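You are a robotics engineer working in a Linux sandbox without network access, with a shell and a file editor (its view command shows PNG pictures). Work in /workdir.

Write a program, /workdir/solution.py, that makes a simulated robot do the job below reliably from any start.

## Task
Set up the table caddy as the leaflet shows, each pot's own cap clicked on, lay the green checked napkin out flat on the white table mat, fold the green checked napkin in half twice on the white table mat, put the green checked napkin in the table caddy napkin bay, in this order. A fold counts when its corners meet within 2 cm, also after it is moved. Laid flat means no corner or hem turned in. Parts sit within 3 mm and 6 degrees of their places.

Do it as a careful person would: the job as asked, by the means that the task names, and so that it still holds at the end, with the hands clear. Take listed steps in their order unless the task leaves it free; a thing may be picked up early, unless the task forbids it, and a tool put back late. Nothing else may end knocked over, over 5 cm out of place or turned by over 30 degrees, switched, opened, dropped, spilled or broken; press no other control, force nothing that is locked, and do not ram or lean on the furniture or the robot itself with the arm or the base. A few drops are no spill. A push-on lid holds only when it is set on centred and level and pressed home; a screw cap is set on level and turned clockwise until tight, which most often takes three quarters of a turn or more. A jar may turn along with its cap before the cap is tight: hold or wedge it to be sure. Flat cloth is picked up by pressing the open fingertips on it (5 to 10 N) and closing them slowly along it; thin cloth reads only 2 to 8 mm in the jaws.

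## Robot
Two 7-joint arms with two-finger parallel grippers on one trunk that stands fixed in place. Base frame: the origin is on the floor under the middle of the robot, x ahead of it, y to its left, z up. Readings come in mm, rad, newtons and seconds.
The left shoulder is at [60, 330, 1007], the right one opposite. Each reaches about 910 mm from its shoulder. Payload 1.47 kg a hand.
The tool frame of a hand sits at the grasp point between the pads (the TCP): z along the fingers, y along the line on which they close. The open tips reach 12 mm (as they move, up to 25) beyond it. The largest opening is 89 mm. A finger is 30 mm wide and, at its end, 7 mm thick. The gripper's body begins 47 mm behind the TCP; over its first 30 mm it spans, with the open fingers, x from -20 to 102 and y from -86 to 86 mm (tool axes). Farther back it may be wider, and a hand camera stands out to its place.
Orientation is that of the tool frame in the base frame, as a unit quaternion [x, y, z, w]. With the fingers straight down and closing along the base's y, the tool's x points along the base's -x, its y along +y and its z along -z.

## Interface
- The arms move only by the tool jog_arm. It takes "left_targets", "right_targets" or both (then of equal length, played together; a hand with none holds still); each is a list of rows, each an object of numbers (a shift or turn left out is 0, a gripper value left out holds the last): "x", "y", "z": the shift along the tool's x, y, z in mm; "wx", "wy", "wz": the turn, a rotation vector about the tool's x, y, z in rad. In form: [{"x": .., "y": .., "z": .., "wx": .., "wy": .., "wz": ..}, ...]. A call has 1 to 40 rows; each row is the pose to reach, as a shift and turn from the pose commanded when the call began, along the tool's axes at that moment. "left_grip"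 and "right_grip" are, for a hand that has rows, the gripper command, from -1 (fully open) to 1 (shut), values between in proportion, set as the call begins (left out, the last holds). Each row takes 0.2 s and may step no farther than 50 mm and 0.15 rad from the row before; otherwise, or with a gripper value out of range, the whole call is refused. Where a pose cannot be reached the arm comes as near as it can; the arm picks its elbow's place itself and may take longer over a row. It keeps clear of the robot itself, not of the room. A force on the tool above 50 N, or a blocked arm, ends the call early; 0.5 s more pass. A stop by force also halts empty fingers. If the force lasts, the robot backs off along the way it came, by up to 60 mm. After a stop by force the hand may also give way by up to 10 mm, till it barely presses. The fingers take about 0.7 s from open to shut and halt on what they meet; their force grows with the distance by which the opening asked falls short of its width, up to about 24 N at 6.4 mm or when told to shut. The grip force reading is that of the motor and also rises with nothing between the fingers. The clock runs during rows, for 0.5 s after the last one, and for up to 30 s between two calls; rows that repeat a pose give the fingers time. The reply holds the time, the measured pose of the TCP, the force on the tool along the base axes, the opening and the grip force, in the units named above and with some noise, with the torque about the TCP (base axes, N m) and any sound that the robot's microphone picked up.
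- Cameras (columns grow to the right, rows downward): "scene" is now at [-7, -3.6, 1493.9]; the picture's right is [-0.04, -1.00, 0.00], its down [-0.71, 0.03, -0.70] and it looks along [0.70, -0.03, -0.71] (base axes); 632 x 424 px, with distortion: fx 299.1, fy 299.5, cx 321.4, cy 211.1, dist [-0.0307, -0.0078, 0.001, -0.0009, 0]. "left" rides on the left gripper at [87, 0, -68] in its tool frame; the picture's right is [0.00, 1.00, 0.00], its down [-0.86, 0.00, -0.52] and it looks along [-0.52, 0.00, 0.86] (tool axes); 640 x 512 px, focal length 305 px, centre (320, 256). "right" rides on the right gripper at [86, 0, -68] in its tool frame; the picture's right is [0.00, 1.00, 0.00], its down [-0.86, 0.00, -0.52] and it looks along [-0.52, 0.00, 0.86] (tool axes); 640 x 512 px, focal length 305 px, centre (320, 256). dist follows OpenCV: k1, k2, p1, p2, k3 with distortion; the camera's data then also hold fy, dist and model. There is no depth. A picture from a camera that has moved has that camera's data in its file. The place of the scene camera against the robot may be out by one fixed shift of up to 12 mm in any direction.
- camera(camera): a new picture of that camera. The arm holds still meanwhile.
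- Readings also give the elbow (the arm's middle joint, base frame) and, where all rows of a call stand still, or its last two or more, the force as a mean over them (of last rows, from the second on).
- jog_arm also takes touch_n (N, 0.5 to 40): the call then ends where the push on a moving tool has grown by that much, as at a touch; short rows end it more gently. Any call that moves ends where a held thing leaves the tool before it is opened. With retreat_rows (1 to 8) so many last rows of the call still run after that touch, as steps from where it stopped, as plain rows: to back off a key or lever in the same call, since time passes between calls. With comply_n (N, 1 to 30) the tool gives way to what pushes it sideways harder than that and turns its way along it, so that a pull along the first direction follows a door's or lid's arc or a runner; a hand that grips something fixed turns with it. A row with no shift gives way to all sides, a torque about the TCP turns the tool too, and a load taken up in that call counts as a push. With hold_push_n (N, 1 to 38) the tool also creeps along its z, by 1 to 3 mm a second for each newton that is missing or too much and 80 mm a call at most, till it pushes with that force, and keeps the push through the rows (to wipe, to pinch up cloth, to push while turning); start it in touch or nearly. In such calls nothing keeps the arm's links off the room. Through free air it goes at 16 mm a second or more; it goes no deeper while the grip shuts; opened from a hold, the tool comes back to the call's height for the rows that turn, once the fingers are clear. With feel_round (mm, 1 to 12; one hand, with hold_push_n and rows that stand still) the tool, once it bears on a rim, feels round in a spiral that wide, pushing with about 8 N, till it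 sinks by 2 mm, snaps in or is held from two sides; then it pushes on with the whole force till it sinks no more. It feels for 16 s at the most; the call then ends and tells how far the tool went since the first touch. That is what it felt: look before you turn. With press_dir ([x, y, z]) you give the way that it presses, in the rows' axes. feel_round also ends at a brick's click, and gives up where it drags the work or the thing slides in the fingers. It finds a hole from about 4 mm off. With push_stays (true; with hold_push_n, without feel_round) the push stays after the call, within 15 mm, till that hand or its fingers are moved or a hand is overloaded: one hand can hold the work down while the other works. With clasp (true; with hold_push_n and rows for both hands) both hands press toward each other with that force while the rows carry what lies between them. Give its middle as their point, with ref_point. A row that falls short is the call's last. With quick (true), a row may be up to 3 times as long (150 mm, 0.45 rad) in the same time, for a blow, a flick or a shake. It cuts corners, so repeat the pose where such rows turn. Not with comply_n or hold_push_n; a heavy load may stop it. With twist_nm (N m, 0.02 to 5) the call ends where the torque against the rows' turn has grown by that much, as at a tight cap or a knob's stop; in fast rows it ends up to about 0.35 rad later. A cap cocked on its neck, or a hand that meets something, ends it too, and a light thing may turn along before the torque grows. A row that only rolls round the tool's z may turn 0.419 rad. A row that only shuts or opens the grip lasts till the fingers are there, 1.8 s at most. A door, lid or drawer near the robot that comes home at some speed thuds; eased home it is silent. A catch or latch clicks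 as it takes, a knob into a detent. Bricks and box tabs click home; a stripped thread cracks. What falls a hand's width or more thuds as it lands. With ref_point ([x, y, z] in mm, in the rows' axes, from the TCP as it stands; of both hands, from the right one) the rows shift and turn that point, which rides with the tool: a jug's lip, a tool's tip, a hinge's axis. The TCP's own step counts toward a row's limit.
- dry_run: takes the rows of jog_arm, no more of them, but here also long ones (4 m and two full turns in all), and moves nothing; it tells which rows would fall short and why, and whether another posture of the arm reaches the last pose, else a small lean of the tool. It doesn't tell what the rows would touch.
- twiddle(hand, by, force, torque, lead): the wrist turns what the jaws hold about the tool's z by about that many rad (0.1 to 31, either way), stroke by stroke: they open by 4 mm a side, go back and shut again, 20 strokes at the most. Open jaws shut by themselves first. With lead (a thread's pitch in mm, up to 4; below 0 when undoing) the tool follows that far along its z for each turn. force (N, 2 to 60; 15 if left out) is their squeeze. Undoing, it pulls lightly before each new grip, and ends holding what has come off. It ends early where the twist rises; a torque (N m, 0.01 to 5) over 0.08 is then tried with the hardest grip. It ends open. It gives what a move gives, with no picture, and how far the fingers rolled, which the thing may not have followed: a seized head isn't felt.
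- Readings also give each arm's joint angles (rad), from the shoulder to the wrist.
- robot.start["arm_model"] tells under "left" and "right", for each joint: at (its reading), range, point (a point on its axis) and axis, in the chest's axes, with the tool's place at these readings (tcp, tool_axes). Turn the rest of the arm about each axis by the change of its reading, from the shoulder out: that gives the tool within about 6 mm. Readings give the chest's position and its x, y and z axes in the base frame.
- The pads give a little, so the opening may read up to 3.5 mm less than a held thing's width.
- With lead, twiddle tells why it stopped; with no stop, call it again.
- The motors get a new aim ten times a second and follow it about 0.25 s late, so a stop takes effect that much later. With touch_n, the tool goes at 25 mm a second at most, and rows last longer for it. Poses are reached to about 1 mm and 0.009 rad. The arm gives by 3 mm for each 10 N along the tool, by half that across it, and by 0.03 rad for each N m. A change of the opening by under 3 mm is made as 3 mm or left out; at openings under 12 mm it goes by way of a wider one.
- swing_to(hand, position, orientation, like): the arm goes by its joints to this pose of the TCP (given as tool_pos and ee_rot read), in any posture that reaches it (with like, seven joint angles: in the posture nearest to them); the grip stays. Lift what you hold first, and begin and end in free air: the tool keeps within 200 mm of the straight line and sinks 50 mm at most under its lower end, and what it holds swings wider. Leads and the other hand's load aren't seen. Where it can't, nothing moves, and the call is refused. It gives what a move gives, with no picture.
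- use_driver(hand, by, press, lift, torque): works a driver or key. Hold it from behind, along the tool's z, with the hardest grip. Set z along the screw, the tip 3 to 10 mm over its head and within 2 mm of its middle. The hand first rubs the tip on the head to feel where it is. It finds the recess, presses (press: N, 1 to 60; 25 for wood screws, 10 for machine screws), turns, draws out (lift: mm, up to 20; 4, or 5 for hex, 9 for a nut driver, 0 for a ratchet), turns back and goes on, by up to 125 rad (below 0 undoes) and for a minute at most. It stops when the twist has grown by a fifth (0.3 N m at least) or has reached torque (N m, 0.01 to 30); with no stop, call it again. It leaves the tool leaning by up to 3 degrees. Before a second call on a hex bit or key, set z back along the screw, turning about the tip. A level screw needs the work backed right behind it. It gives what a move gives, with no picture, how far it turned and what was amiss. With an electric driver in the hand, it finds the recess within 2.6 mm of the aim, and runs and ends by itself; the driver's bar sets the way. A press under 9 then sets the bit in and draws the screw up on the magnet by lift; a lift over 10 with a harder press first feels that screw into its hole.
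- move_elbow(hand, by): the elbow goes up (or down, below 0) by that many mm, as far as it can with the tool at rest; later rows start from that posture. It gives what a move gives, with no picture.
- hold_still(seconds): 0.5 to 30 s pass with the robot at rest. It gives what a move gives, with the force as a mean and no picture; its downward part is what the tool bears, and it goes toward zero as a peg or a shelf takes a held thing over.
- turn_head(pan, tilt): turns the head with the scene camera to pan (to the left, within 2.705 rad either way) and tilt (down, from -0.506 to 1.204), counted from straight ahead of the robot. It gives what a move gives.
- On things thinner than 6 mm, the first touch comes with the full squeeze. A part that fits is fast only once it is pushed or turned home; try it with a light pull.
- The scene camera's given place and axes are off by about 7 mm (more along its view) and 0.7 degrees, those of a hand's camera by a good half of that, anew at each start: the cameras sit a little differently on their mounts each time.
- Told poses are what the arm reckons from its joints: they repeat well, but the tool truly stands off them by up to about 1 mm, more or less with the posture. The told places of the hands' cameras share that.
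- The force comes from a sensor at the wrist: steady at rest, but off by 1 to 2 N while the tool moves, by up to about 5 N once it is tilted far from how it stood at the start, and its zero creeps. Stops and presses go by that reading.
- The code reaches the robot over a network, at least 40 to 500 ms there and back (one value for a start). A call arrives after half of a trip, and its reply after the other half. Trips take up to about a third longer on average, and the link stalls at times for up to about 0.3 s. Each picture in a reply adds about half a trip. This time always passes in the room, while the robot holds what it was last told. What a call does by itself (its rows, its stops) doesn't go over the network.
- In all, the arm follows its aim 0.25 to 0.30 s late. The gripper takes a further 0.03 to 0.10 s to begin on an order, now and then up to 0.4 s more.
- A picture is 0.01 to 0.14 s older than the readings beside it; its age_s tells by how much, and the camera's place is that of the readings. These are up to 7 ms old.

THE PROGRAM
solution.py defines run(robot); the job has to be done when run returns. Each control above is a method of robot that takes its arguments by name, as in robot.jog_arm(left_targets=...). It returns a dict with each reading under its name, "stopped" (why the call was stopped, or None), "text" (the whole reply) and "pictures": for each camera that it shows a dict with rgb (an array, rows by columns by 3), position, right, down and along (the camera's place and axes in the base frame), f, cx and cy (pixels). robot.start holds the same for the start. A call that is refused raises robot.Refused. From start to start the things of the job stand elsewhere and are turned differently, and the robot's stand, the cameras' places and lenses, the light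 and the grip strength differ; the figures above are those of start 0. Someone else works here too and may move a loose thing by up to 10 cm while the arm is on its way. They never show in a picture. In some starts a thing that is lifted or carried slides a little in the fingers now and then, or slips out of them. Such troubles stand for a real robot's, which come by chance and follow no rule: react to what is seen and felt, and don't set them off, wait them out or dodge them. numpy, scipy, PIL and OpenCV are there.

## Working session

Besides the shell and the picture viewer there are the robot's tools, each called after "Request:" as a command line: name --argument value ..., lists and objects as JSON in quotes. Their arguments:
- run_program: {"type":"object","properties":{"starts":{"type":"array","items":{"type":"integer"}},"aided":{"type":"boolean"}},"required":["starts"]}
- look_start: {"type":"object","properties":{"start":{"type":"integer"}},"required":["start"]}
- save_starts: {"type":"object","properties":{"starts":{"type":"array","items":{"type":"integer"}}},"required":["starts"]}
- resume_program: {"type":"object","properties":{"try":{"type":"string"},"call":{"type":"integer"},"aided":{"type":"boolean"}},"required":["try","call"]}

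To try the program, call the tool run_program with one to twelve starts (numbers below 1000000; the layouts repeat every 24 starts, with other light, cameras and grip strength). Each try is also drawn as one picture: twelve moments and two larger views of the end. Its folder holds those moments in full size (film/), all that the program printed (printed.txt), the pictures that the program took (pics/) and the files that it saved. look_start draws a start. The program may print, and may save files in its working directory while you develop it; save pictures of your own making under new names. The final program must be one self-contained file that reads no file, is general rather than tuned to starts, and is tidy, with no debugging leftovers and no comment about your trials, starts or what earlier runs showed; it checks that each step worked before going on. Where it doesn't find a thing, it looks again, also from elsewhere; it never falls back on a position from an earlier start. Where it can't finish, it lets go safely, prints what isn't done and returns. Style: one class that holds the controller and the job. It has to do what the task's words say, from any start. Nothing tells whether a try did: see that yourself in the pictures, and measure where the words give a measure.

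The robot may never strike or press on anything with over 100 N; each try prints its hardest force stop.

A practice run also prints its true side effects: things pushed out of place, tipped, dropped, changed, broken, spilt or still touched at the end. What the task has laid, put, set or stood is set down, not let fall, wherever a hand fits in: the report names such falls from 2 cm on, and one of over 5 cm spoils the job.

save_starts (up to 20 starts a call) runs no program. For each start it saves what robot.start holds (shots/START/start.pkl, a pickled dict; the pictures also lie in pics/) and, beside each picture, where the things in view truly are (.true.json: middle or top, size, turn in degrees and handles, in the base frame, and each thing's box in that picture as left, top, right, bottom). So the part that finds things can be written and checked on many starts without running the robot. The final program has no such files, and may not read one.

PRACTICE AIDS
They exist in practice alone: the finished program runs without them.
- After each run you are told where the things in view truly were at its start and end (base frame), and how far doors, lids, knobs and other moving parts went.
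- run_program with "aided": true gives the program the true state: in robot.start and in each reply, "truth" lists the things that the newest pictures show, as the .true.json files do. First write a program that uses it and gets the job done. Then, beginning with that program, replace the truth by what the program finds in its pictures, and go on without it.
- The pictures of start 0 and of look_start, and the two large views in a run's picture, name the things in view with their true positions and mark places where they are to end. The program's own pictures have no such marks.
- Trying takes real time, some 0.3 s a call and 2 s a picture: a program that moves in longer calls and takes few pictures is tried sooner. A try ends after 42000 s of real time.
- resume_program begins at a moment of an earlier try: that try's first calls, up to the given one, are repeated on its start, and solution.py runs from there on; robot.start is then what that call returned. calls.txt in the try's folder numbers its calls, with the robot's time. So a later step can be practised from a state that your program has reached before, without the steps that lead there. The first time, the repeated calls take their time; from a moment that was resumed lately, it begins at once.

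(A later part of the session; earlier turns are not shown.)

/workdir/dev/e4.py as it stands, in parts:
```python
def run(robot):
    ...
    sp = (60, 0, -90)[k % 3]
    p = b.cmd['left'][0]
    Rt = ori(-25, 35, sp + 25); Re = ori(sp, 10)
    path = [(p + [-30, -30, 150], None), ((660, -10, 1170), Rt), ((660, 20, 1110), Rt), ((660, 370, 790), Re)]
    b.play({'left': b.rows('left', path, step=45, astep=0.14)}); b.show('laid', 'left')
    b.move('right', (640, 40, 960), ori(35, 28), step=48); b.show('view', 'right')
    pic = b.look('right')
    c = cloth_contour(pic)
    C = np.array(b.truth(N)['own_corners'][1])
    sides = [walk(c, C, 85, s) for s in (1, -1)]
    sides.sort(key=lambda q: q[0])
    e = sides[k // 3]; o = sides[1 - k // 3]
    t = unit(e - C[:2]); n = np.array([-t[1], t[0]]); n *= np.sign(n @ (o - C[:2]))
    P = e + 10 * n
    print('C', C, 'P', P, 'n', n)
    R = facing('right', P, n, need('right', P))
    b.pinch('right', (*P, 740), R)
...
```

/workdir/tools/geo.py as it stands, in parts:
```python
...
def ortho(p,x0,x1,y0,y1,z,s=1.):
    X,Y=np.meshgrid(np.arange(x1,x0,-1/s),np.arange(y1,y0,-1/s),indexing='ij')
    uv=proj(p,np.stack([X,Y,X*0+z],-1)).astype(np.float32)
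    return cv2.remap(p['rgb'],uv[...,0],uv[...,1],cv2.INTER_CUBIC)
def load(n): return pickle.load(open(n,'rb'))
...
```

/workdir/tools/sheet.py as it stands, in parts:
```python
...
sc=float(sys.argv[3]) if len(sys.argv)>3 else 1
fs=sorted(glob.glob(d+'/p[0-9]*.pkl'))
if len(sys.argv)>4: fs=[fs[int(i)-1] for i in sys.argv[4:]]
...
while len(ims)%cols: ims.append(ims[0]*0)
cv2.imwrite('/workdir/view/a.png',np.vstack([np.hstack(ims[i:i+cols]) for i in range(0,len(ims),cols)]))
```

Request:
run_program --starts '[0,1,2,3,4,5]' --aided true

```text
start 0: the program ran to its end; ended at 49 s after 21 calls; force stops 0; side effects: green napkin is still touched; picture: runs/007_start0/film.png
truly, at the start (base frame, mm): wooden table caddy middle [688.0, -230.0, 756.0], turned -96.0 degrees; salt cellar middle [579.0, -414.0, 778.0], turned 173.0 degrees; pepper pot middle [648.0, -422.0, 778.0], turned 173.0 degrees; toothpick pot middle [718.0, -430.0, 778.0], turned 173.0 degrees; white pot cap middle [640.0, -492.0, 755.0], turned 173.0 degrees; red pot cap middle [709.0, -500.0, 755.0], turned 173.0 degrees; green pot cap middle [570.0, -484.0, 755.0], turned 173.0 degrees; green checked napkin middle [688.0, 350.0, 759.0], its own corners [[692.0, 364.0, 741.0], [604.0, 409.0, 741.0], [657.0, 300.0, 741.0], [834.0, 322.0, 741.0]], 25% lying open; white table mat top [735.0, 79.0, 740.0], turned -90.0 degrees; table caddy napkin bay top [721.0, -233.0, 746.0], turned -96.0 degrees
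truly, at the end (base frame, mm): wooden table caddy middle [688.0, -230.0, 756.0], turned -96.0 degrees; salt cellar middle [579.0, -414.0, 778.0], turned 173.0 degrees; pepper pot middle [648.0, -422.0, 778.0], turned 173.0 degrees; toothpick pot middle [718.0, -430.0, 778.0], turned 173.0 degrees; white pot cap middle [640.0, -492.0, 755.0], turned 173.0 degrees; red pot cap middle [709.0, -500.0, 755.0], turned 173.0 degrees; green pot cap middle [570.0, -484.0, 755.0], turned 173.0 degrees; green checked napkin middle [709.0, 144.0, 752.0], its own corners [[565.0, 141.0, 741.0], [705.0, 43.0, 747.0], [645.0, 155.0, 741.0], [819.0, 307.0, 750.0]], 37% lying open; white table mat top [735.0, 79.0, 740.0], turned -90.0 degrees; table caddy napkin bay top [721.0, -233.0, 746.0], turned -96.0 degrees
touch t=12.7 (21s) l p=[804.1, 315.6, 768.8] F=[0.9, 0.8, -0.1] w=40.1 gf=0.4 q=[-0.22, 0.98, 0.31, 1.36, -0.52, 0.43, 0.34] el=[327.9, 373.1, 1130.1]
press t=14.3 (22s) l p=[805.4, 315.2, 768.4] F=[0.0, 0.3, 6.0] w=40.3 gf=1.3 q=[-0.22, 0.98, 0.31, 1.36, -0.52, 0.42, 0.34] el=[327.9, 374.1, 1128.9]
shut t=16.6 (35s) l p=[806.1, 313.7, 769.6] F=[-0.5, -0.5, 7.4] w=12.0 gf=24.7 q=[-0.22, 0.98, 0.31, 1.36, -0.52, 0.42, 0.34] el=[328.1, 372.1, 1128.8]
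laid t=23.7 (109s) l p=[657.7, 372.3, 783.6] F=[0.3, 0.0, -0.3] w=12.7 gf=23.6 q=[-0.16, 0.62, 0.15, 1.76, -0.37, 0.72, 1.28] el=[270.9, 356.9, 1216.0]
view t=26.1 (34s) r p=[640.2, 39.8, 960.7] F=[0.2, -0.1, 0.1] w=88.8 gf=0.1 q=[0.43, 0.44, 0.15, 1.67, -0.08, 0.55, 0.0] el=[212.1, -250.9, 1250.0]
   napkin [[658.0, 126.0, 747.0], [665.0, -35.0, 745.0], [680.0, 107.0, 741.0], [661.0, 387.0, 750.0]] 0.51 777.0
C [665. -35. 745.] P [622.1  40.9] n [0.8 0.6]
touch t=31.3 (31s) r p=[622.4, 41.2, 765.1] F=[-0.5, 0.1, 0.8] w=40.1 gf=0.1 q=[0.51, 0.95, 0.12, 1.21, -0.12, 0.99, 0.02] el=[292.0, -193.9, 1134.9]
press t=33.0 (22s) r p=[623.4, 42.1, 764.9] F=[-0.8, 0.2, 7.6] w=40.1 gf=0.4 q=[0.51, 0.95, 0.12, 1.2, -0.12, 0.98, 0.02] el=[291.9, -193.9, 1133.9]
shut t=36.1 (34s) r p=[624.7, 41.6, 765.4] F=[-0.8, -0.6, 8.4] w=1.9 gf=24.1 q=[0.5, 0.96, 0.12, 1.2, -0.12, 0.99, 0.01] el=[293.0, -194.0, 1133.0]
up t=38.7 (34s) l p=[675.1, 311.4, 1033.2] F=[0.1, 0.7, -1.0] w=12.7 gf=24.2 q=[-0.22, 0.17, 0.27, 1.81, -0.1, 0.75, 1.14] el=[159.0, 336.9, 1287.8]
up t=38.7 (34s) r p=[602.9, 30.4, 1033.6] F=[-0.7, 0.4, -0.7] w=1.9 gf=23.8 q=[0.48, 0.24, 0.13, 1.75, -0.12, 0.65, 0.15] el=[163.9, -268.9, 1278.9]
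   napkin [[643.0, 119.0, 796.0], [616.0, 39.0, 949.0], [656.0, 172.0, 762.0], [688.0, 321.0, 1000.0]] 0.24 1032.0
laid t=42.2 (41s) l p=[804.1, 297.5, 781.2] F=[0.7, 0.6, -1.2] w=12.7 gf=24.0 q=[-0.07, 0.93, 0.15, 1.36, -0.3, 0.44, 1.28] el=[325.9, 341.0, 1141.0]
laid t=42.2 (41s) r p=[731.5, 4.5, 782.9] F=[-1.1, 0.0, -0.5] w=1.9 gf=24.0 q=[0.35, 0.92, 0.13, 1.44, -0.16, 0.28, 0.02] el=[306.0, -233.2, 1143.9]
   napkin [[565.0, 141.0, 741.0], [705.0, 43.0, 747.0], [645.0, 155.0, 741.0], [819.0, 307.0, 750.0]] 0.37 787.0
   napkin [[565.0, 141.0, 741.0], [705.0, 43.0, 747.0], [645.0, 155.0, 741.0], [819.0, 307.0, 750.0]] 0.37 787.0

start 1: the program ran to its end; ended at 45 s after 21 calls; force stops 0; side effects: green napkin is still touched; picture: runs/007_start1/film.png
truly, at the start (base frame, mm): wooden table caddy middle [696.0, -240.0, 756.0], turned -78.0 degrees; salt cellar middle [605.0, -418.0, 778.0], turned 180.0 degrees; pepper pot middle [675.0, -418.0, 778.0], turned 180.0 degrees; toothpick pot middle [745.0, -418.0, 778.0], turned 180.0 degrees; white pot cap middle [675.0, -488.0, 755.0], turned 180.0 degrees; red pot cap middle [745.0, -488.0, 755.0], turned 180.0 degrees; green pot cap middle [605.0, -488.0, 755.0], turned 180.0 degrees; green checked napkin middle [688.0, 350.0, 759.0], its own corners [[692.0, 364.0, 741.0], [604.0, 409.0, 741.0], [657.0, 300.0, 741.0], [834.0, 322.0, 741.0]], 25% lying open; white table mat top [735.0, 79.0, 740.0], turned -90.0 degrees; table caddy napkin bay top [728.0, -233.0, 746.0], turned -78.0 degrees
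truly, at the end (base frame, mm): wooden table caddy middle [696.0, -240.0, 756.0], turned -78.0 degrees; salt cellar middle [605.0, -418.0, 778.0], turned 180.0 degrees; pepper pot middle [675.0, -418.0, 778.0], turned 180.0 degrees; toothpick pot middle [745.0, -418.0, 778.0], turned 180.0 degrees; white pot cap middle [675.0, -488.0, 755.0], turned 180.0 degrees; red pot cap middle [745.0, -488.0, 755.0], turned 180.0 degrees; green checked napkin middle [754.0, 147.0, 754.0], its own corners [[671.0, 133.0, 742.0], [682.0, -46.0, 745.0], [640.0, 166.0, 741.0], [833.0, 323.0, 750.0]], 34% lying open; white table mat top [735.0, 79.0, 740.0], turned -90.0 degrees; table caddy napkin bay top [728.0, -233.0, 746.0], turned -78.0 degrees
touch t=12.2 (20s) l p=[804.2, 316.3, 769.6] F=[0.9, 0.0, -0.1] w=40.1 gf=0.5 q=[-0.22, 0.98, 0.31, 1.35, -0.53, 0.44, 0.34] el=[327.9, 373.0, 1130.0]
press t=13.7 (18s) l p=[805.1, 315.9, 768.9] F=[0.0, -0.1, 6.3] w=40.1 gf=1.0 q=[-0.22, 0.98, 0.31, 1.36, -0.53, 0.43, 0.34] el=[327.8, 374.1, 1129.0]
shut t=15.8 (36s) l p=[805.9, 315.2, 770.3] F=[-0.1, -1.0, 6.4] w=11.6 gf=27.9 q=[-0.22, 0.98, 0.32, 1.35, -0.53, 0.44, 0.33] el=[327.8, 374.1, 1129.0]
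laid t=21.8 (95s) l p=[658.2, 371.8, 783.9] F=[0.2, 0.2, -0.5] w=10.5 gf=27.7 q=[-0.39, 0.6, 0.35, 1.86, -0.35, 0.56, 0.17] el=[257.9, 393.0, 1220.2]
view t=24.1 (33s) r p=[641.2, 39.3, 961.1] F=[0.5, -0.6, 0.8] w=88.7 gf=0.0 q=[0.43, 0.44, 0.16, 1.67, -0.08, 0.55, -0.0] el=[213.0, -251.1, 1249.8]
   napkin [[658.0, 141.0, 752.0], [561.0, 104.0, 752.0], [707.0, 226.0, 741.0], [679.0, 379.0, 753.0]] 0.39 782.0
C [561. 104. 752.] P [560.9 190.2] n [1.  0.1]
touch t=29.6 (33s) r p=[558.6, 189.0, 766.6] F=[0.5, 0.3, 0.9] w=40.5 gf=0.1 q=[0.84, 1.03, -0.01, 1.09, -0.14, 0.89, 0.8] el=[246.0, -123.0, 1112.0]
press t=31.2 (20s) r p=[559.1, 189.6, 766.5] F=[0.3, -0.7, 7.1] w=40.8 gf=0.7 q=[0.84, 1.03, -0.01, 1.08, -0.14, 0.89, 0.8] el=[245.9, -122.1, 1111.9]
shut t=34.1 (38s) r p=[559.8, 190.4, 768.4] F=[0.9, 0.1, 6.9] w=3.1 gf=28.0 q=[0.84, 1.03, -0.01, 1.08, -0.14, 0.89, 0.8] el=[245.9, -122.1, 1111.9]
up t=36.4 (28s) l p=[673.4, 292.3, 1034.4] F=[-3.5, -17.6, -0.7] w=2.7 gf=28.3 q=[-0.39, 0.18, 0.48, 1.8, -0.13, 0.76, 0.14] el=[158.9, 344.2, 1286.8]
up t=36.4 (28s) r p=[600.2, 40.9, 1034.2] F=[4.3, 17.6, -0.7] w=2.4 gf=27.8 q=[0.52, 0.24, 0.09, 1.76, -0.07, 0.61, 0.11] el=[162.0, -265.9, 1279.0]
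   napkin [[673.0, 84.0, 920.0], [595.0, 67.0, 831.0], [667.0, 133.0, 830.0], [698.0, 290.0, 996.0]] 0.18 1038.0
laid t=39.4 (38s) l p=[806.4, 288.7, 792.8] F=[-4.4, -26.4, 1.3] w=3.7 gf=27.9 q=[-0.18, 0.94, 0.31, 1.35, -0.46, 0.48, 0.33] el=[325.0, 361.0, 1139.9]
laid t=39.4 (38s) r p=[729.9, 10.0, 795.9] F=[5.3, 26.3, -0.5] w=2.7 gf=28.5 q=[0.36, 0.89, 0.13, 1.45, -0.11, 0.28, -0.02] el=[302.0, -232.0, 1149.9]
   napkin [[671.0, 133.0, 742.0], [682.0, -46.0, 745.0], [640.0, 166.0, 741.0], [833.0, 323.0, 750.0]] 0.34 802.0
   napkin [[671.0, 133.0, 742.0], [682.0, -46.0, 745.0], [640.0, 166.0, 741.0], [833.0, 323.0, 750.0]] 0.34 802.0

start 2: the program ran to its end; ended at 47 s after 21 calls; force stops 0; side effects: green napkin is still touched; picture: runs/007_start2/film.png
truly, at the start (base frame, mm): wooden table caddy middle [729.0, -226.0, 756.0], turned -98.0 degrees; salt cellar middle [620.0, -430.0, 778.0], turned -173.0 degrees; pepper pot middle [689.0, -422.0, 778.0], turned -173.0 degrees; toothpick pot middle [759.0, -414.0, 778.0], turned -173.0 degrees; white pot cap middle [697.0, -491.0, 755.0], turned -173.0 degrees; red pot cap middle [767.0, -483.0, 755.0], turned -173.0 degrees; green pot cap middle [628.0, -499.0, 755.0], turned -173.0 degrees; green checked napkin middle [688.0, 350.0, 759.0], its own corners [[692.0, 364.0, 741.0], [604.0, 409.0, 741.0], [657.0, 300.0, 741.0], [834.0, 322.0, 741.0]], 25% lying open; white table mat top [735.0, 79.0, 740.0], turned -90.0 degrees; table caddy napkin bay top [762.0, -231.0, 746.0], turned -98.0 degrees
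truly, at the end (base frame, mm): wooden table caddy middle [729.0, -226.0, 756.0], turned -98.0 degrees; salt cellar middle [620.0, -430.0, 778.0], turned -173.0 degrees; pepper pot middle [689.0, -422.0, 778.0], turned -173.0 degrees; white pot cap middle [697.0, -491.0, 755.0], turned -173.0 degrees; green pot cap middle [628.0, -499.0, 755.0], turned -173.0 degrees; green checked napkin middle [672.0, 318.0, 822.0], its own corners [[672.0, 359.0, 741.0], [658.0, 164.0, 741.0], [651.0, 344.0, 741.0], [674.0, 297.0, 990.0]], 19% lying open; white table mat top [735.0, 79.0, 740.0], turned -90.0 degrees; table caddy napkin bay top [762.0, -231.0, 746.0], turned -98.0 degrees
touch t=12.2 (17s) l p=[804.3, 316.1, 769.5] F=[-0.5, 0.1, 0.8] w=39.5 gf=0.2 q=[-0.22, 0.98, 0.31, 1.35, -0.53, 0.44, 0.34] el=[328.0, 372.0, 1129.9]
press t=13.8 (17s) l p=[804.9, 315.9, 769.2] F=[-1.9, -0.5, 6.3] w=40.0 gf=1.0 q=[-0.22, 0.98, 0.31, 1.35, -0.53, 0.43, 0.34] el=[328.1, 372.8, 1129.0]
shut t=15.9 (36s) l p=[805.9, 314.5, 770.4] F=[-0.6, -1.4, 7.0] w=12.5 gf=21.9 q=[-0.22, 0.98, 0.31, 1.35, -0.53, 0.44, 0.34] el=[328.0, 372.0, 1129.0]
laid t=22.9 (113s) l p=[658.4, 297.9, 851.5] F=[0.1, 0.5, -0.7] w=2.0 gf=22.4 q=[-0.6, 0.6, 0.7, 1.77, -0.25, 0.79, -1.42] el=[241.8, 414.0, 1227.1]
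view t=26.0 (47s) r p=[639.8, 40.3, 960.7] F=[0.2, 0.1, 0.0] w=88.8 gf=0.1 q=[0.41, 0.44, 0.18, 1.67, -0.1, 0.55, 0.02] el=[212.8, -253.0, 1250.0]
   napkin [[678.0, 128.0, 741.0], [588.0, -5.0, 742.0], [703.0, 170.0, 741.0], [670.0, 276.0, 819.0]] 0.35 839.0
C [588.  -5. 742.] P [599.   83.9] n [ 1. -0.]
touch t=31.9 (36s) r p=[600.0, 84.9, 766.0] F=[0.6, 0.1, 1.6] w=40.0 gf=0.1 q=[0.63, 0.98, 0.04, 1.15, -0.04, 1.01, 0.69] el=[279.0, -167.9, 1127.0]
press t=33.4 (19s) r p=[600.4, 86.0, 765.3] F=[-0.3, -0.1, 6.6] w=40.5 gf=0.9 q=[0.63, 0.98, 0.04, 1.16, -0.04, 1.0, 0.69] el=[278.2, -168.1, 1128.1]
shut t=36.0 (35s) r p=[600.6, 85.7, 767.1] F=[0.5, 0.6, 6.3] w=11.5 gf=21.7 q=[0.63, 0.98, 0.04, 1.15, -0.04, 1.01, 0.69] el=[279.1, -168.0, 1126.9]
up t=38.4 (37s) l p=[675.4, 310.8, 1040.8] F=[-0.4, 0.1, -0.5] w=2.0 gf=22.6 q=[-0.65, 0.2, 0.74, 1.79, -0.22, 0.77, -1.39] el=[159.0, 359.9, 1285.8]
up t=38.4 (37s) r p=[605.4, 28.8, 1035.1] F=[0.2, 0.2, -0.3] w=0.0 gf=18.1 q=[0.48, 0.24, 0.12, 1.75, -0.11, 0.64, 0.14] el=[164.1, -269.2, 1279.0]
   napkin [[685.0, 376.0, 741.0], [659.0, 165.0, 741.0], [641.0, 369.0, 751.0], [697.0, 295.0, 1009.0]] 0.19 1032.0
laid t=39.8 (15s) l p=[652.2, 312.8, 1020.7] F=[-0.1, 0.3, -0.3] w=2.0 gf=22.3 q=[-0.69, 0.12, 0.75, 1.93, -0.15, 0.69, -1.44] el=[140.0, 349.0, 1293.0]
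laid t=39.8 (15s) r p=[580.7, 27.2, 1017.8] F=[0.4, 0.3, 0.0] w=0.0 gf=17.9 q=[0.5, 0.18, 0.12, 1.87, -0.12, 0.57, 0.17] el=[148.8, -275.0, 1286.1]
   napkin [[671.0, 359.0, 741.0], [658.0, 164.0, 741.0], [651.0, 344.0, 741.0], [674.0, 297.0, 990.0]] 0.19 1013.0
   napkin [[672.0, 359.0, 741.0], [658.0, 164.0, 741.0], [651.0, 344.0, 741.0], [674.0, 297.0, 990.0]] 0.2 1013.0

start 3: the program ran to its end; ended at 51 s after 21 calls; force stops 0; side effects: green napkin is still touched; picture: runs/007_start3/film.png
truly, at the start (base frame, mm): wooden table caddy middle [700.0, -219.0, 756.0], turned -100.0 degrees; salt cellar middle [574.0, -427.0, 778.0], turned -173.0 degrees; pepper pot middle [644.0, -418.0, 778.0], turned -173.0 degrees; toothpick pot middle [713.0, -410.0, 778.0], turned -173.0 degrees; white pot cap middle [652.0, -488.0, 755.0], turned -173.0 degrees; red pot cap middle [722.0, -479.0, 755.0], turned -173.0 degrees; green pot cap middle [583.0, -496.0, 755.0], turned -173.0 degrees; green checked napkin middle [688.0, 350.0, 759.0], its own corners [[692.0, 364.0, 741.0], [604.0, 409.0, 741.0], [657.0, 300.0, 741.0], [834.0, 322.0, 741.0]], 25% lying open; white table mat top [735.0, 79.0, 740.0], turned -90.0 degrees; table caddy napkin bay top [733.0, -225.0, 746.0], turned -100.0 degrees
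truly, at the end (base frame, mm): wooden table caddy middle [700.0, -219.0, 756.0], turned -100.0 degrees; salt cellar middle [574.0, -427.0, 778.0], turned -173.0 degrees; pepper pot middle [644.0, -418.0, 778.0], turned -173.0 degrees; toothpick pot middle [713.0, -410.0, 778.0], turned -173.0 degrees; white pot cap middle [652.0, -488.0, 755.0], turned -173.0 degrees; red pot cap middle [722.0, -479.0, 755.0], turned -173.0 degrees; green checked napkin middle [705.0, 142.0, 752.0], its own corners [[586.0, 147.0, 741.0], [705.0, -5.0, 741.0], [669.0, 102.0, 753.0], [819.0, 308.0, 749.0]], 45% lying open; white table mat top [735.0, 79.0, 740.0], turned -90.0 degrees; table caddy napkin bay top [733.0, -225.0, 746.0], turned -100.0 degrees; table caddy leaflet middle [1040.0, -85.0, 873.0], turned -97.0 degrees
touch t=11.7 (18s) l p=[804.2, 315.1, 769.1] F=[0.1, 0.2, 0.2] w=40.3 gf=0.0 q=[-0.22, 0.98, 0.32, 1.36, -0.52, 0.44, 0.33] el=[328.0, 373.1, 1129.9]
press t=13.1 (18s) l p=[804.7, 315.0, 768.6] F=[-1.5, -0.8, 7.3] w=40.8 gf=1.1 q=[-0.22, 0.98, 0.32, 1.36, -0.52, 0.43, 0.33] el=[328.1, 374.0, 1128.9]
shut t=15.2 (35s) l p=[805.8, 313.7, 770.2] F=[1.1, -1.2, 7.1] w=11.2 gf=28.0 q=[-0.22, 0.98, 0.32, 1.35, -0.52, 0.43, 0.33] el=[328.2, 372.9, 1128.8]
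laid t=21.1 (92s) l p=[657.7, 371.4, 783.6] F=[-0.1, -0.1, -0.7] w=12.0 gf=28.6 q=[-0.17, 0.62, 0.16, 1.76, -0.38, 0.72, 1.28] el=[270.9, 357.1, 1216.0]
view t=24.1 (44s) r p=[641.5, 37.9, 961.8] F=[0.0, 0.4, -0.4] w=88.8 gf=0.1 q=[0.37, 0.44, 0.22, 1.67, -0.13, 0.55, 0.03] el=[215.9, -258.1, 1250.0]
   napkin [[718.0, 125.0, 743.0], [622.0, -41.0, 741.0], [665.0, 130.0, 741.0], [660.0, 389.0, 751.0]] 0.52 774.0
C [622. -41. 741.] P [690.7  27.8] n [-0.6  0.8]
touch t=30.0 (26s) r p=[688.9, 28.7, 767.2] F=[0.6, 0.2, 0.9] w=39.7 gf=0.1 q=[0.64, 1.24, -0.17, 0.69, -0.03, 1.2, 1.48] el=[302.1, -163.2, 1053.0]
press t=31.4 (17s) r p=[690.2, 29.8, 767.0] F=[-0.9, -0.5, 7.5] w=40.0 gf=0.7 q=[0.64, 1.25, -0.17, 0.68, -0.03, 1.2, 1.48] el=[301.9, -162.9, 1051.0]
shut t=37.9 (84s) r p=[690.6, 30.6, 767.8] F=[1.5, 0.8, 7.1] w=2.9 gf=7.5 q=[0.64, 1.24, -0.18, 0.7, -0.03, 1.18, 1.48] el=[300.8, -161.9, 1053.9]
up t=41.8 (52s) l p=[675.0, 311.4, 1032.7] F=[0.4, 0.0, -0.6] w=12.0 gf=28.1 q=[-0.22, 0.17, 0.27, 1.81, -0.09, 0.75, 1.14] el=[159.1, 338.0, 1288.1]
up t=41.8 (52s) r p=[606.0, 30.2, 1033.7] F=[-0.3, 0.5, -0.8] w=2.4 gf=6.6 q=[0.49, 0.25, 0.11, 1.74, -0.1, 0.65, 0.13] el=[165.1, -266.9, 1278.0]
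   napkin [[641.0, 148.0, 763.0], [640.0, 5.0, 947.0], [664.0, 109.0, 812.0], [690.0, 323.0, 999.0]] 0.19 1024.0
laid t=45.3 (52s) l p=[803.5, 296.5, 781.7] F=[0.5, -0.3, -0.3] w=12.0 gf=27.8 q=[-0.07, 0.93, 0.15, 1.37, -0.29, 0.44, 1.28] el=[324.9, 341.1, 1141.1]
laid t=45.3 (52s) r p=[731.6, 4.9, 783.0] F=[-0.2, 0.7, -0.5] w=2.4 gf=5.7 q=[0.36, 0.92, 0.12, 1.43, -0.14, 0.29, 0.01] el=[304.9, -231.1, 1143.2]
   napkin [[586.0, 147.0, 741.0], [705.0, -5.0, 741.0], [669.0, 102.0, 753.0], [819.0, 308.0, 749.0]] 0.45 777.0
   napkin [[586.0, 147.0, 741.0], [705.0, -5.0, 741.0], [669.0, 102.0, 753.0], [819.0, 308.0, 749.0]] 0.45 777.0

start 4: the program ran to its end; ended at 50 s after 21 calls; force stops 0; side effects: green napkin is still touched; picture: runs/007_start4/film.png
truly, at the start (base frame, mm): wooden table caddy middle [713.0, -215.0, 756.0], turned -83.0 degrees; salt cellar middle [606.0, -400.0, 778.0], turned 166.0 degrees; pepper pot middle [673.0, -417.0, 778.0], turned 166.0 degrees; toothpick pot middle [741.0, -434.0, 778.0], turned 166.0 degrees; white pot cap middle [656.0, -485.0, 755.0], turned 166.0 degrees; red pot cap middle [724.0, -502.0, 755.0], turned 166.0 degrees; green pot cap middle [589.0, -468.0, 755.0], turned 166.0 degrees; green checked napkin middle [688.0, 350.0, 759.0], its own corners [[692.0, 364.0, 741.0], [604.0, 409.0, 741.0], [657.0, 300.0, 741.0], [834.0, 322.0, 741.0]], 25% lying open; white table mat top [735.0, 79.0, 740.0], turned -90.0 degrees; table caddy napkin bay top [746.0, -210.0, 746.0], turned -83.0 degrees
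truly, at the end (base frame, mm): wooden table caddy middle [713.0, -215.0, 756.0], turned -83.0 degrees; salt cellar middle [606.0, -400.0, 778.0], turned 166.0 degrees; pepper pot middle [673.0, -417.0, 778.0], turned 166.0 degrees; toothpick pot middle [741.0, -434.0, 778.0], turned 166.0 degrees; red pot cap middle [724.0, -502.0, 755.0], turned 166.0 degrees; green checked napkin middle [695.0, 147.0, 750.0], its own corners [[591.0, 159.0, 741.0], [724.0, 13.0, 741.0], [579.0, 156.0, 741.0], [829.0, 300.0, 754.0]], 46% lying open; white table mat top [735.0, 79.0, 740.0], turned -90.0 degrees; table caddy napkin bay top [746.0, -210.0, 746.0], turned -83.0 degrees; table caddy leaflet middle [1021.0, -103.0, 873.0], turned -100.0 degrees
touch t=12.4 (19s) l p=[804.8, 316.7, 769.5] F=[0.6, 0.0, 1.0] w=40.5 gf=0.0 q=[-0.21, 0.97, 0.3, 1.36, -0.52, 0.44, 0.34] el=[328.1, 371.0, 1130.2]
press t=14.0 (20s) l p=[805.7, 315.8, 769.0] F=[-0.9, -0.4, 6.5] w=40.8 gf=1.2 q=[-0.21, 0.98, 0.3, 1.35, -0.52, 0.43, 0.33] el=[328.0, 372.0, 1129.0]
shut t=16.0 (32s) l p=[806.4, 314.4, 770.2] F=[0.4, -1.4, 6.3] w=12.1 gf=28.2 q=[-0.22, 0.98, 0.31, 1.35, -0.51, 0.44, 0.33] el=[328.0, 372.0, 1129.0]
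laid t=22.8 (108s) l p=[657.9, 369.9, 784.6] F=[0.0, -0.1, -0.1] w=11.6 gf=28.0 q=[-0.39, 0.6, 0.34, 1.86, -0.33, 0.57, 0.15] el=[258.0, 391.0, 1220.8]
view t=25.2 (37s) r p=[639.9, 40.1, 961.4] F=[-0.1, -0.2, 1.0] w=88.7 gf=0.0 q=[0.41, 0.44, 0.18, 1.67, -0.1, 0.55, 0.02] el=[212.9, -253.1, 1249.9]
   napkin [[648.0, 140.0, 763.0], [593.0, -24.0, 741.0], [665.0, 184.0, 741.0], [675.0, 374.0, 750.0]] 0.45 777.0
C [593. -24. 741.] P [660.1  37.1] n [-0.6  0.8]
touch t=31.8 (30s) r p=[659.9, 38.2, 766.0] F=[-0.2, 0.3, 1.3] w=40.5 gf=0.3 q=[0.65, 1.1, -0.15, 0.94, 0.07, 1.1, 1.49] el=[292.1, -163.9, 1094.1]
press t=33.4 (18s) r p=[660.6, 39.0, 765.8] F=[-1.0, -0.2, 7.3] w=40.8 gf=1.3 q=[0.65, 1.1, -0.15, 0.93, 0.07, 1.1, 1.49] el=[291.9, -164.0, 1093.0]
shut t=35.6 (25s) r p=[661.5, 39.2, 766.3] F=[0.4, -0.2, 6.8] w=2.0 gf=28.1 q=[0.65, 1.1, -0.15, 0.93, 0.07, 1.1, 1.49] el=[291.8, -164.9, 1093.0]
up t=39.4 (51s) l p=[674.4, 310.6, 1033.4] F=[-0.1, -0.3, -0.1] w=11.6 gf=27.4 q=[-0.39, 0.18, 0.46, 1.81, -0.14, 0.75, 0.12] el=[158.9, 344.9, 1286.8]
up t=39.4 (51s) r p=[604.4, 30.9, 1034.1] F=[0.1, -0.2, -0.3] w=1.5 gf=27.5 q=[0.52, 0.24, 0.08, 1.74, -0.1, 0.65, 0.14] el=[163.0, -265.9, 1278.9]
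   napkin [[637.0, 159.0, 769.0], [633.0, 34.0, 939.0], [642.0, 125.0, 797.0], [699.0, 314.0, 1005.0]] 0.23 1020.0
laid t=43.4 (53s) l p=[804.3, 295.7, 783.1] F=[-0.2, -0.3, 0.1] w=11.6 gf=27.7 q=[-0.15, 0.94, 0.26, 1.35, -0.45, 0.47, 0.32] el=[326.0, 356.0, 1138.0]
laid t=43.4 (53s) r p=[731.7, 4.3, 784.9] F=[-0.3, -0.1, 0.2] w=1.5 gf=28.3 q=[0.38, 0.91, 0.1, 1.43, -0.12, 0.29, 0.0] el=[302.9, -228.0, 1145.0]
   napkin [[591.0, 159.0, 741.0], [724.0, 13.0, 741.0], [579.0, 156.0, 741.0], [829.0, 300.0, 754.0]] 0.46 782.0
   napkin [[591.0, 159.0, 741.0], [724.0, 13.0, 741.0], [579.0, 156.0, 741.0], [829.0, 300.0, 754.0]] 0.46 782.0

start 5: the program ran to its end; ended at 51 s after 21 calls; force stops 0; side effects: green napkin is still touched; picture: runs/007_start5/film.png
truly, at the start (base frame, mm): wooden table caddy middle [733.0, -250.0, 756.0], turned -91.0 degrees; salt cellar middle [605.0, -418.0, 778.0], turned 180.0 degrees; pepper pot middle [675.0, -418.0, 778.0], turned 180.0 degrees; toothpick pot middle [745.0, -418.0, 778.0], turned 180.0 degrees; white pot cap middle [675.0, -488.0, 755.0], turned 180.0 degrees; red pot cap middle [745.0, -488.0, 755.0], turned 180.0 degrees; green pot cap middle [605.0, -488.0, 755.0], turned 180.0 degrees; green checked napkin middle [688.0, 350.0, 759.0], its own corners [[692.0, 364.0, 741.0], [604.0, 409.0, 741.0], [657.0, 300.0, 741.0], [834.0, 322.0, 741.0]], 25% lying open; white table mat top [735.0, 79.0, 740.0], turned -90.0 degrees; table caddy napkin bay top [766.0, -250.0, 746.0], turned -91.0 degrees; little grey board middle [675.0, -453.0, 744.0], turned -90.0 degrees
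truly, at the end (base frame, mm): wooden table caddy middle [733.0, -250.0, 756.0], turned -91.0 degrees; salt cellar middle [605.0, -418.0, 778.0], turned 180.0 degrees; pepper pot middle [675.0, -418.0, 778.0], turned 180.0 degrees; toothpick pot middle [745.0, -418.0, 778.0], turned 180.0 degrees; white pot cap middle [675.0, -488.0, 755.0], turned 180.0 degrees; red pot cap middle [745.0, -488.0, 755.0], turned 180.0 degrees; green pot cap middle [605.0, -488.0, 755.0], turned 180.0 degrees; green checked napkin middle [697.0, 301.0, 755.0], its own corners [[692.0, 333.0, 741.0], [591.0, 154.0, 750.0], [728.0, 344.0, 741.0], [828.0, 279.0, 759.0]], 36% lying open; white table mat top [735.0, 79.0, 740.0], turned -90.0 degrees; table caddy napkin bay top [766.0, -250.0, 746.0], turned -91.0 degrees; table caddy leaflet middle [1040.0, -73.0, 873.0], turned -92.0 degrees
touch t=12.6 (16s) l p=[805.5, 316.1, 768.4] F=[1.0, 0.2, 0.9] w=40.3 gf=0.0 q=[-0.22, 0.98, 0.31, 1.35, -0.53, 0.44, 0.34] el=[328.0, 373.1, 1128.1]
press t=14.1 (19s) l p=[805.1, 316.8, 768.2] F=[-2.3, 0.5, 6.4] w=40.7 gf=0.8 q=[-0.22, 0.98, 0.31, 1.35, -0.53, 0.43, 0.34] el=[328.2, 373.0, 1128.8]
shut t=16.2 (34s) l p=[805.4, 316.5, 769.2] F=[-1.1, 0.1, 7.1] w=12.0 gf=27.9 q=[-0.22, 0.98, 0.31, 1.35, -0.53, 0.44, 0.33] el=[327.8, 372.9, 1128.1]
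laid t=22.3 (101s) l p=[658.5, 296.3, 852.5] F=[0.4, 0.0, -0.3] w=2.1 gf=27.7 q=[-0.66, 0.63, 0.78, 1.77, -0.34, 0.81, -1.36] el=[242.9, 426.1, 1222.0]
view t=24.8 (39s) r p=[638.4, 41.5, 959.8] F=[0.4, -0.4, 0.3] w=88.8 gf=0.0 q=[0.22, 0.47, 0.41, 1.67, -0.28, 0.56, 0.13] el=[226.0, -271.9, 1247.0]
   napkin [[657.0, 106.0, 741.0], [598.0, 18.0, 741.0], [712.0, 188.0, 741.0], [670.0, 274.0, 821.0]] 0.37 844.0
C [598.  18. 741.] P [681.  20.] n [0.1 1. ]
touch t=29.8 (32s) r p=[679.6, 18.2, 767.0] F=[-0.1, -0.2, 0.7] w=40.3 gf=0.1 q=[0.23, 1.12, 0.49, 1.01, -0.38, 1.03, -0.84] el=[330.9, -242.0, 1094.2]
press t=31.3 (20s) r p=[680.6, 18.2, 766.8] F=[-1.1, -1.3, 7.6] w=40.7 gf=1.4 q=[0.23, 1.12, 0.49, 1.0, -0.38, 1.03, -0.84] el=[331.0, -242.0, 1093.0]
shut t=37.8 (77s) r p=[680.9, 19.0, 767.3] F=[-0.8, 0.1, 7.2] w=0.4 gf=0.4 q=[0.23, 1.12, 0.48, 1.0, -0.38, 1.03, -0.84] el=[331.0, -241.2, 1092.9]
up t=40.8 (39s) l p=[674.9, 311.1, 1039.7] F=[0.4, 0.1, 0.1] w=2.1 gf=27.7 q=[-0.76, 0.22, 0.86, 1.8, -0.27, 0.77, -1.36] el=[158.1, 368.0, 1285.9]
up t=40.8 (39s) r p=[604.0, 28.7, 1034.4] F=[0.1, -0.3, 0.3] w=0.4 gf=0.1 q=[0.21, 0.25, 0.42, 1.76, -0.23, 0.64, 0.22] el=[172.9, -284.0, 1278.9]
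   napkin [[692.0, 327.0, 745.0], [589.0, 150.0, 750.0], [703.0, 351.0, 741.0], [697.0, 295.0, 1010.0]] 0.26 1035.0
laid t=44.6 (50s) l p=[806.2, 295.1, 789.1] F=[0.3, 0.1, 0.4] w=2.1 gf=28.2 q=[-0.3, 0.99, 0.49, 1.33, -0.75, 0.54, -1.09] el=[326.2, 387.0, 1128.9]
laid t=44.6 (50s) r p=[732.3, 4.0, 784.9] F=[0.0, -0.6, 0.3] w=0.4 gf=0.0 q=[0.24, 0.94, 0.26, 1.42, -0.41, 0.3, 0.19] el=[315.2, -252.9, 1139.9]
   napkin [[692.0, 333.0, 741.0], [591.0, 154.0, 750.0], [728.0, 344.0, 741.0], [828.0, 279.0, 759.0]] 0.36 790.0
   napkin [[692.0, 333.0, 741.0], [591.0, 154.0, 750.0], [728.0, 344.0, 741.0], [828.0, 279.0, 759.0]] 0.36 790.0
```

```bash
cd /workdir; ls -l --time-style=full-iso runs/007_*/p0[14]*.pkl | awk '{print $7,$9}'
```

```text
13:56:13.931149742 runs/007_start0/p01_right.pkl
14:01:01.681316966 runs/007_start0/p04_scene.pkl
13:55:46.936060633 runs/007_start1/p01_right.pkl
14:00:06.536377304 runs/007_start1/p04_scene.pkl
13:56:18.103030826 runs/007_start2/p01_right.pkl
14:01:03.232279866 runs/007_start2/p04_scene.pkl
13:56:00.884657890 runs/007_start3/p01_right.pkl
14:01:37.775604243 runs/007_start3/p04_scene.pkl
13:56:10.445543909 runs/007_start4/p01_right.pkl
14:01:25.632501448 runs/007_start4/p04_scene.pkl
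13:56:05.905901832 runs/007_start5/p01_right.pkl
14:01:49.967967334 runs/007_start5/p04_scene.pkl
```

```bash
cd /workdir; cat > tools/multi.py <<'E'
import sys,glob,pickle,cv2,numpy as np,re
sys.path.insert(0,'/workdir/tools')
from geo import *
# multi.py run cols scale mode idx...   (mode: raw | ortho) rows=idx, cols=starts
run=sys.argv[1]; cols=int(sys.argv[2]); sc=float(sys.argv[3]); mode=sys.argv[4]
a=run.split('_')
ds=sorted(glob.glob(f'/workdir/runs/{int(a[0]):03d}_*'),key=lambda d:int(re.findall(r'\d+',d)[-1]))
if len(a)>1: ds=[d for d in ds if d.split('start')[-1] in a[1:]]
ims=[]
for key in sys.argv[5:]:
  for d in ds:
    fs=sorted(glob.glob(d+'/p[0-9]*.pkl'),key=lambda f:int(re.findall(r'/p(\d+)',f)[-1]))
    if key.lstrip('-').isdigit(): sel=[fs[int(key)-(int(key)>0)]] if abs(int(key))<=len(fs) else []
    elif key.endswith('$'): sel=[f for f in fs if key[:-1] in f.split('/')[-1]][-1:]
    else: sel=[f for f in fs if key in f.split('/')[-1]]
    for f in sel:
        D=pickle.load(open(f,'rb'))
        if mode!='raw':
            box=(490,950,-130,450) if mode=='ortho' else tuple(map(int,mode.split(',')))
            c=ortho(D['pic'],*box,743,sc)[:,:,::-1].copy()
            for t in D.get('truth') or []:
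                for i,q in enumerate(t.get('own_corners',[])):
                    uv=(int((box[3]-q[1])*sc),int((box[1]-q[0])*sc)); cv2.circle(c,uv,3,(0,0,255),-1); cv2.putText(c,str(i),uv,0,0.5,(0,0,255),1)
        else:
            im=D['pic']['rgb'][:,:,::-1]
            c=np.zeros((512,640,3),np.uint8); c[:im.shape[0],:im.shape[1]]=im
            c=cv2.resize(c,None,fx=sc,fy=sc,interpolation=cv2.INTER_CUBIC if sc>1 else cv2.INTER_AREA)
        cv2.putText(c,d.split('start')[-1]+' '+f.split('/')[-1][:-4],(4,16),0,0.55,(0,255,255),1); ims.append(c)
while len(ims)%cols: ims.append(ims[0]*0)
cv2.imwrite('/workdir/view/a.png',np.vstack([np.hstack(ims[i:i+cols]) for i in range(0,len(ims),cols)]))
E
python3 tools/multi.py 7 6 0.56 ortho 1 3; cp view/a.png view/b.png;  python3 tools/multi.py 7_0_3_4 3 1 raw 1 3
```

```text
(no output)
```

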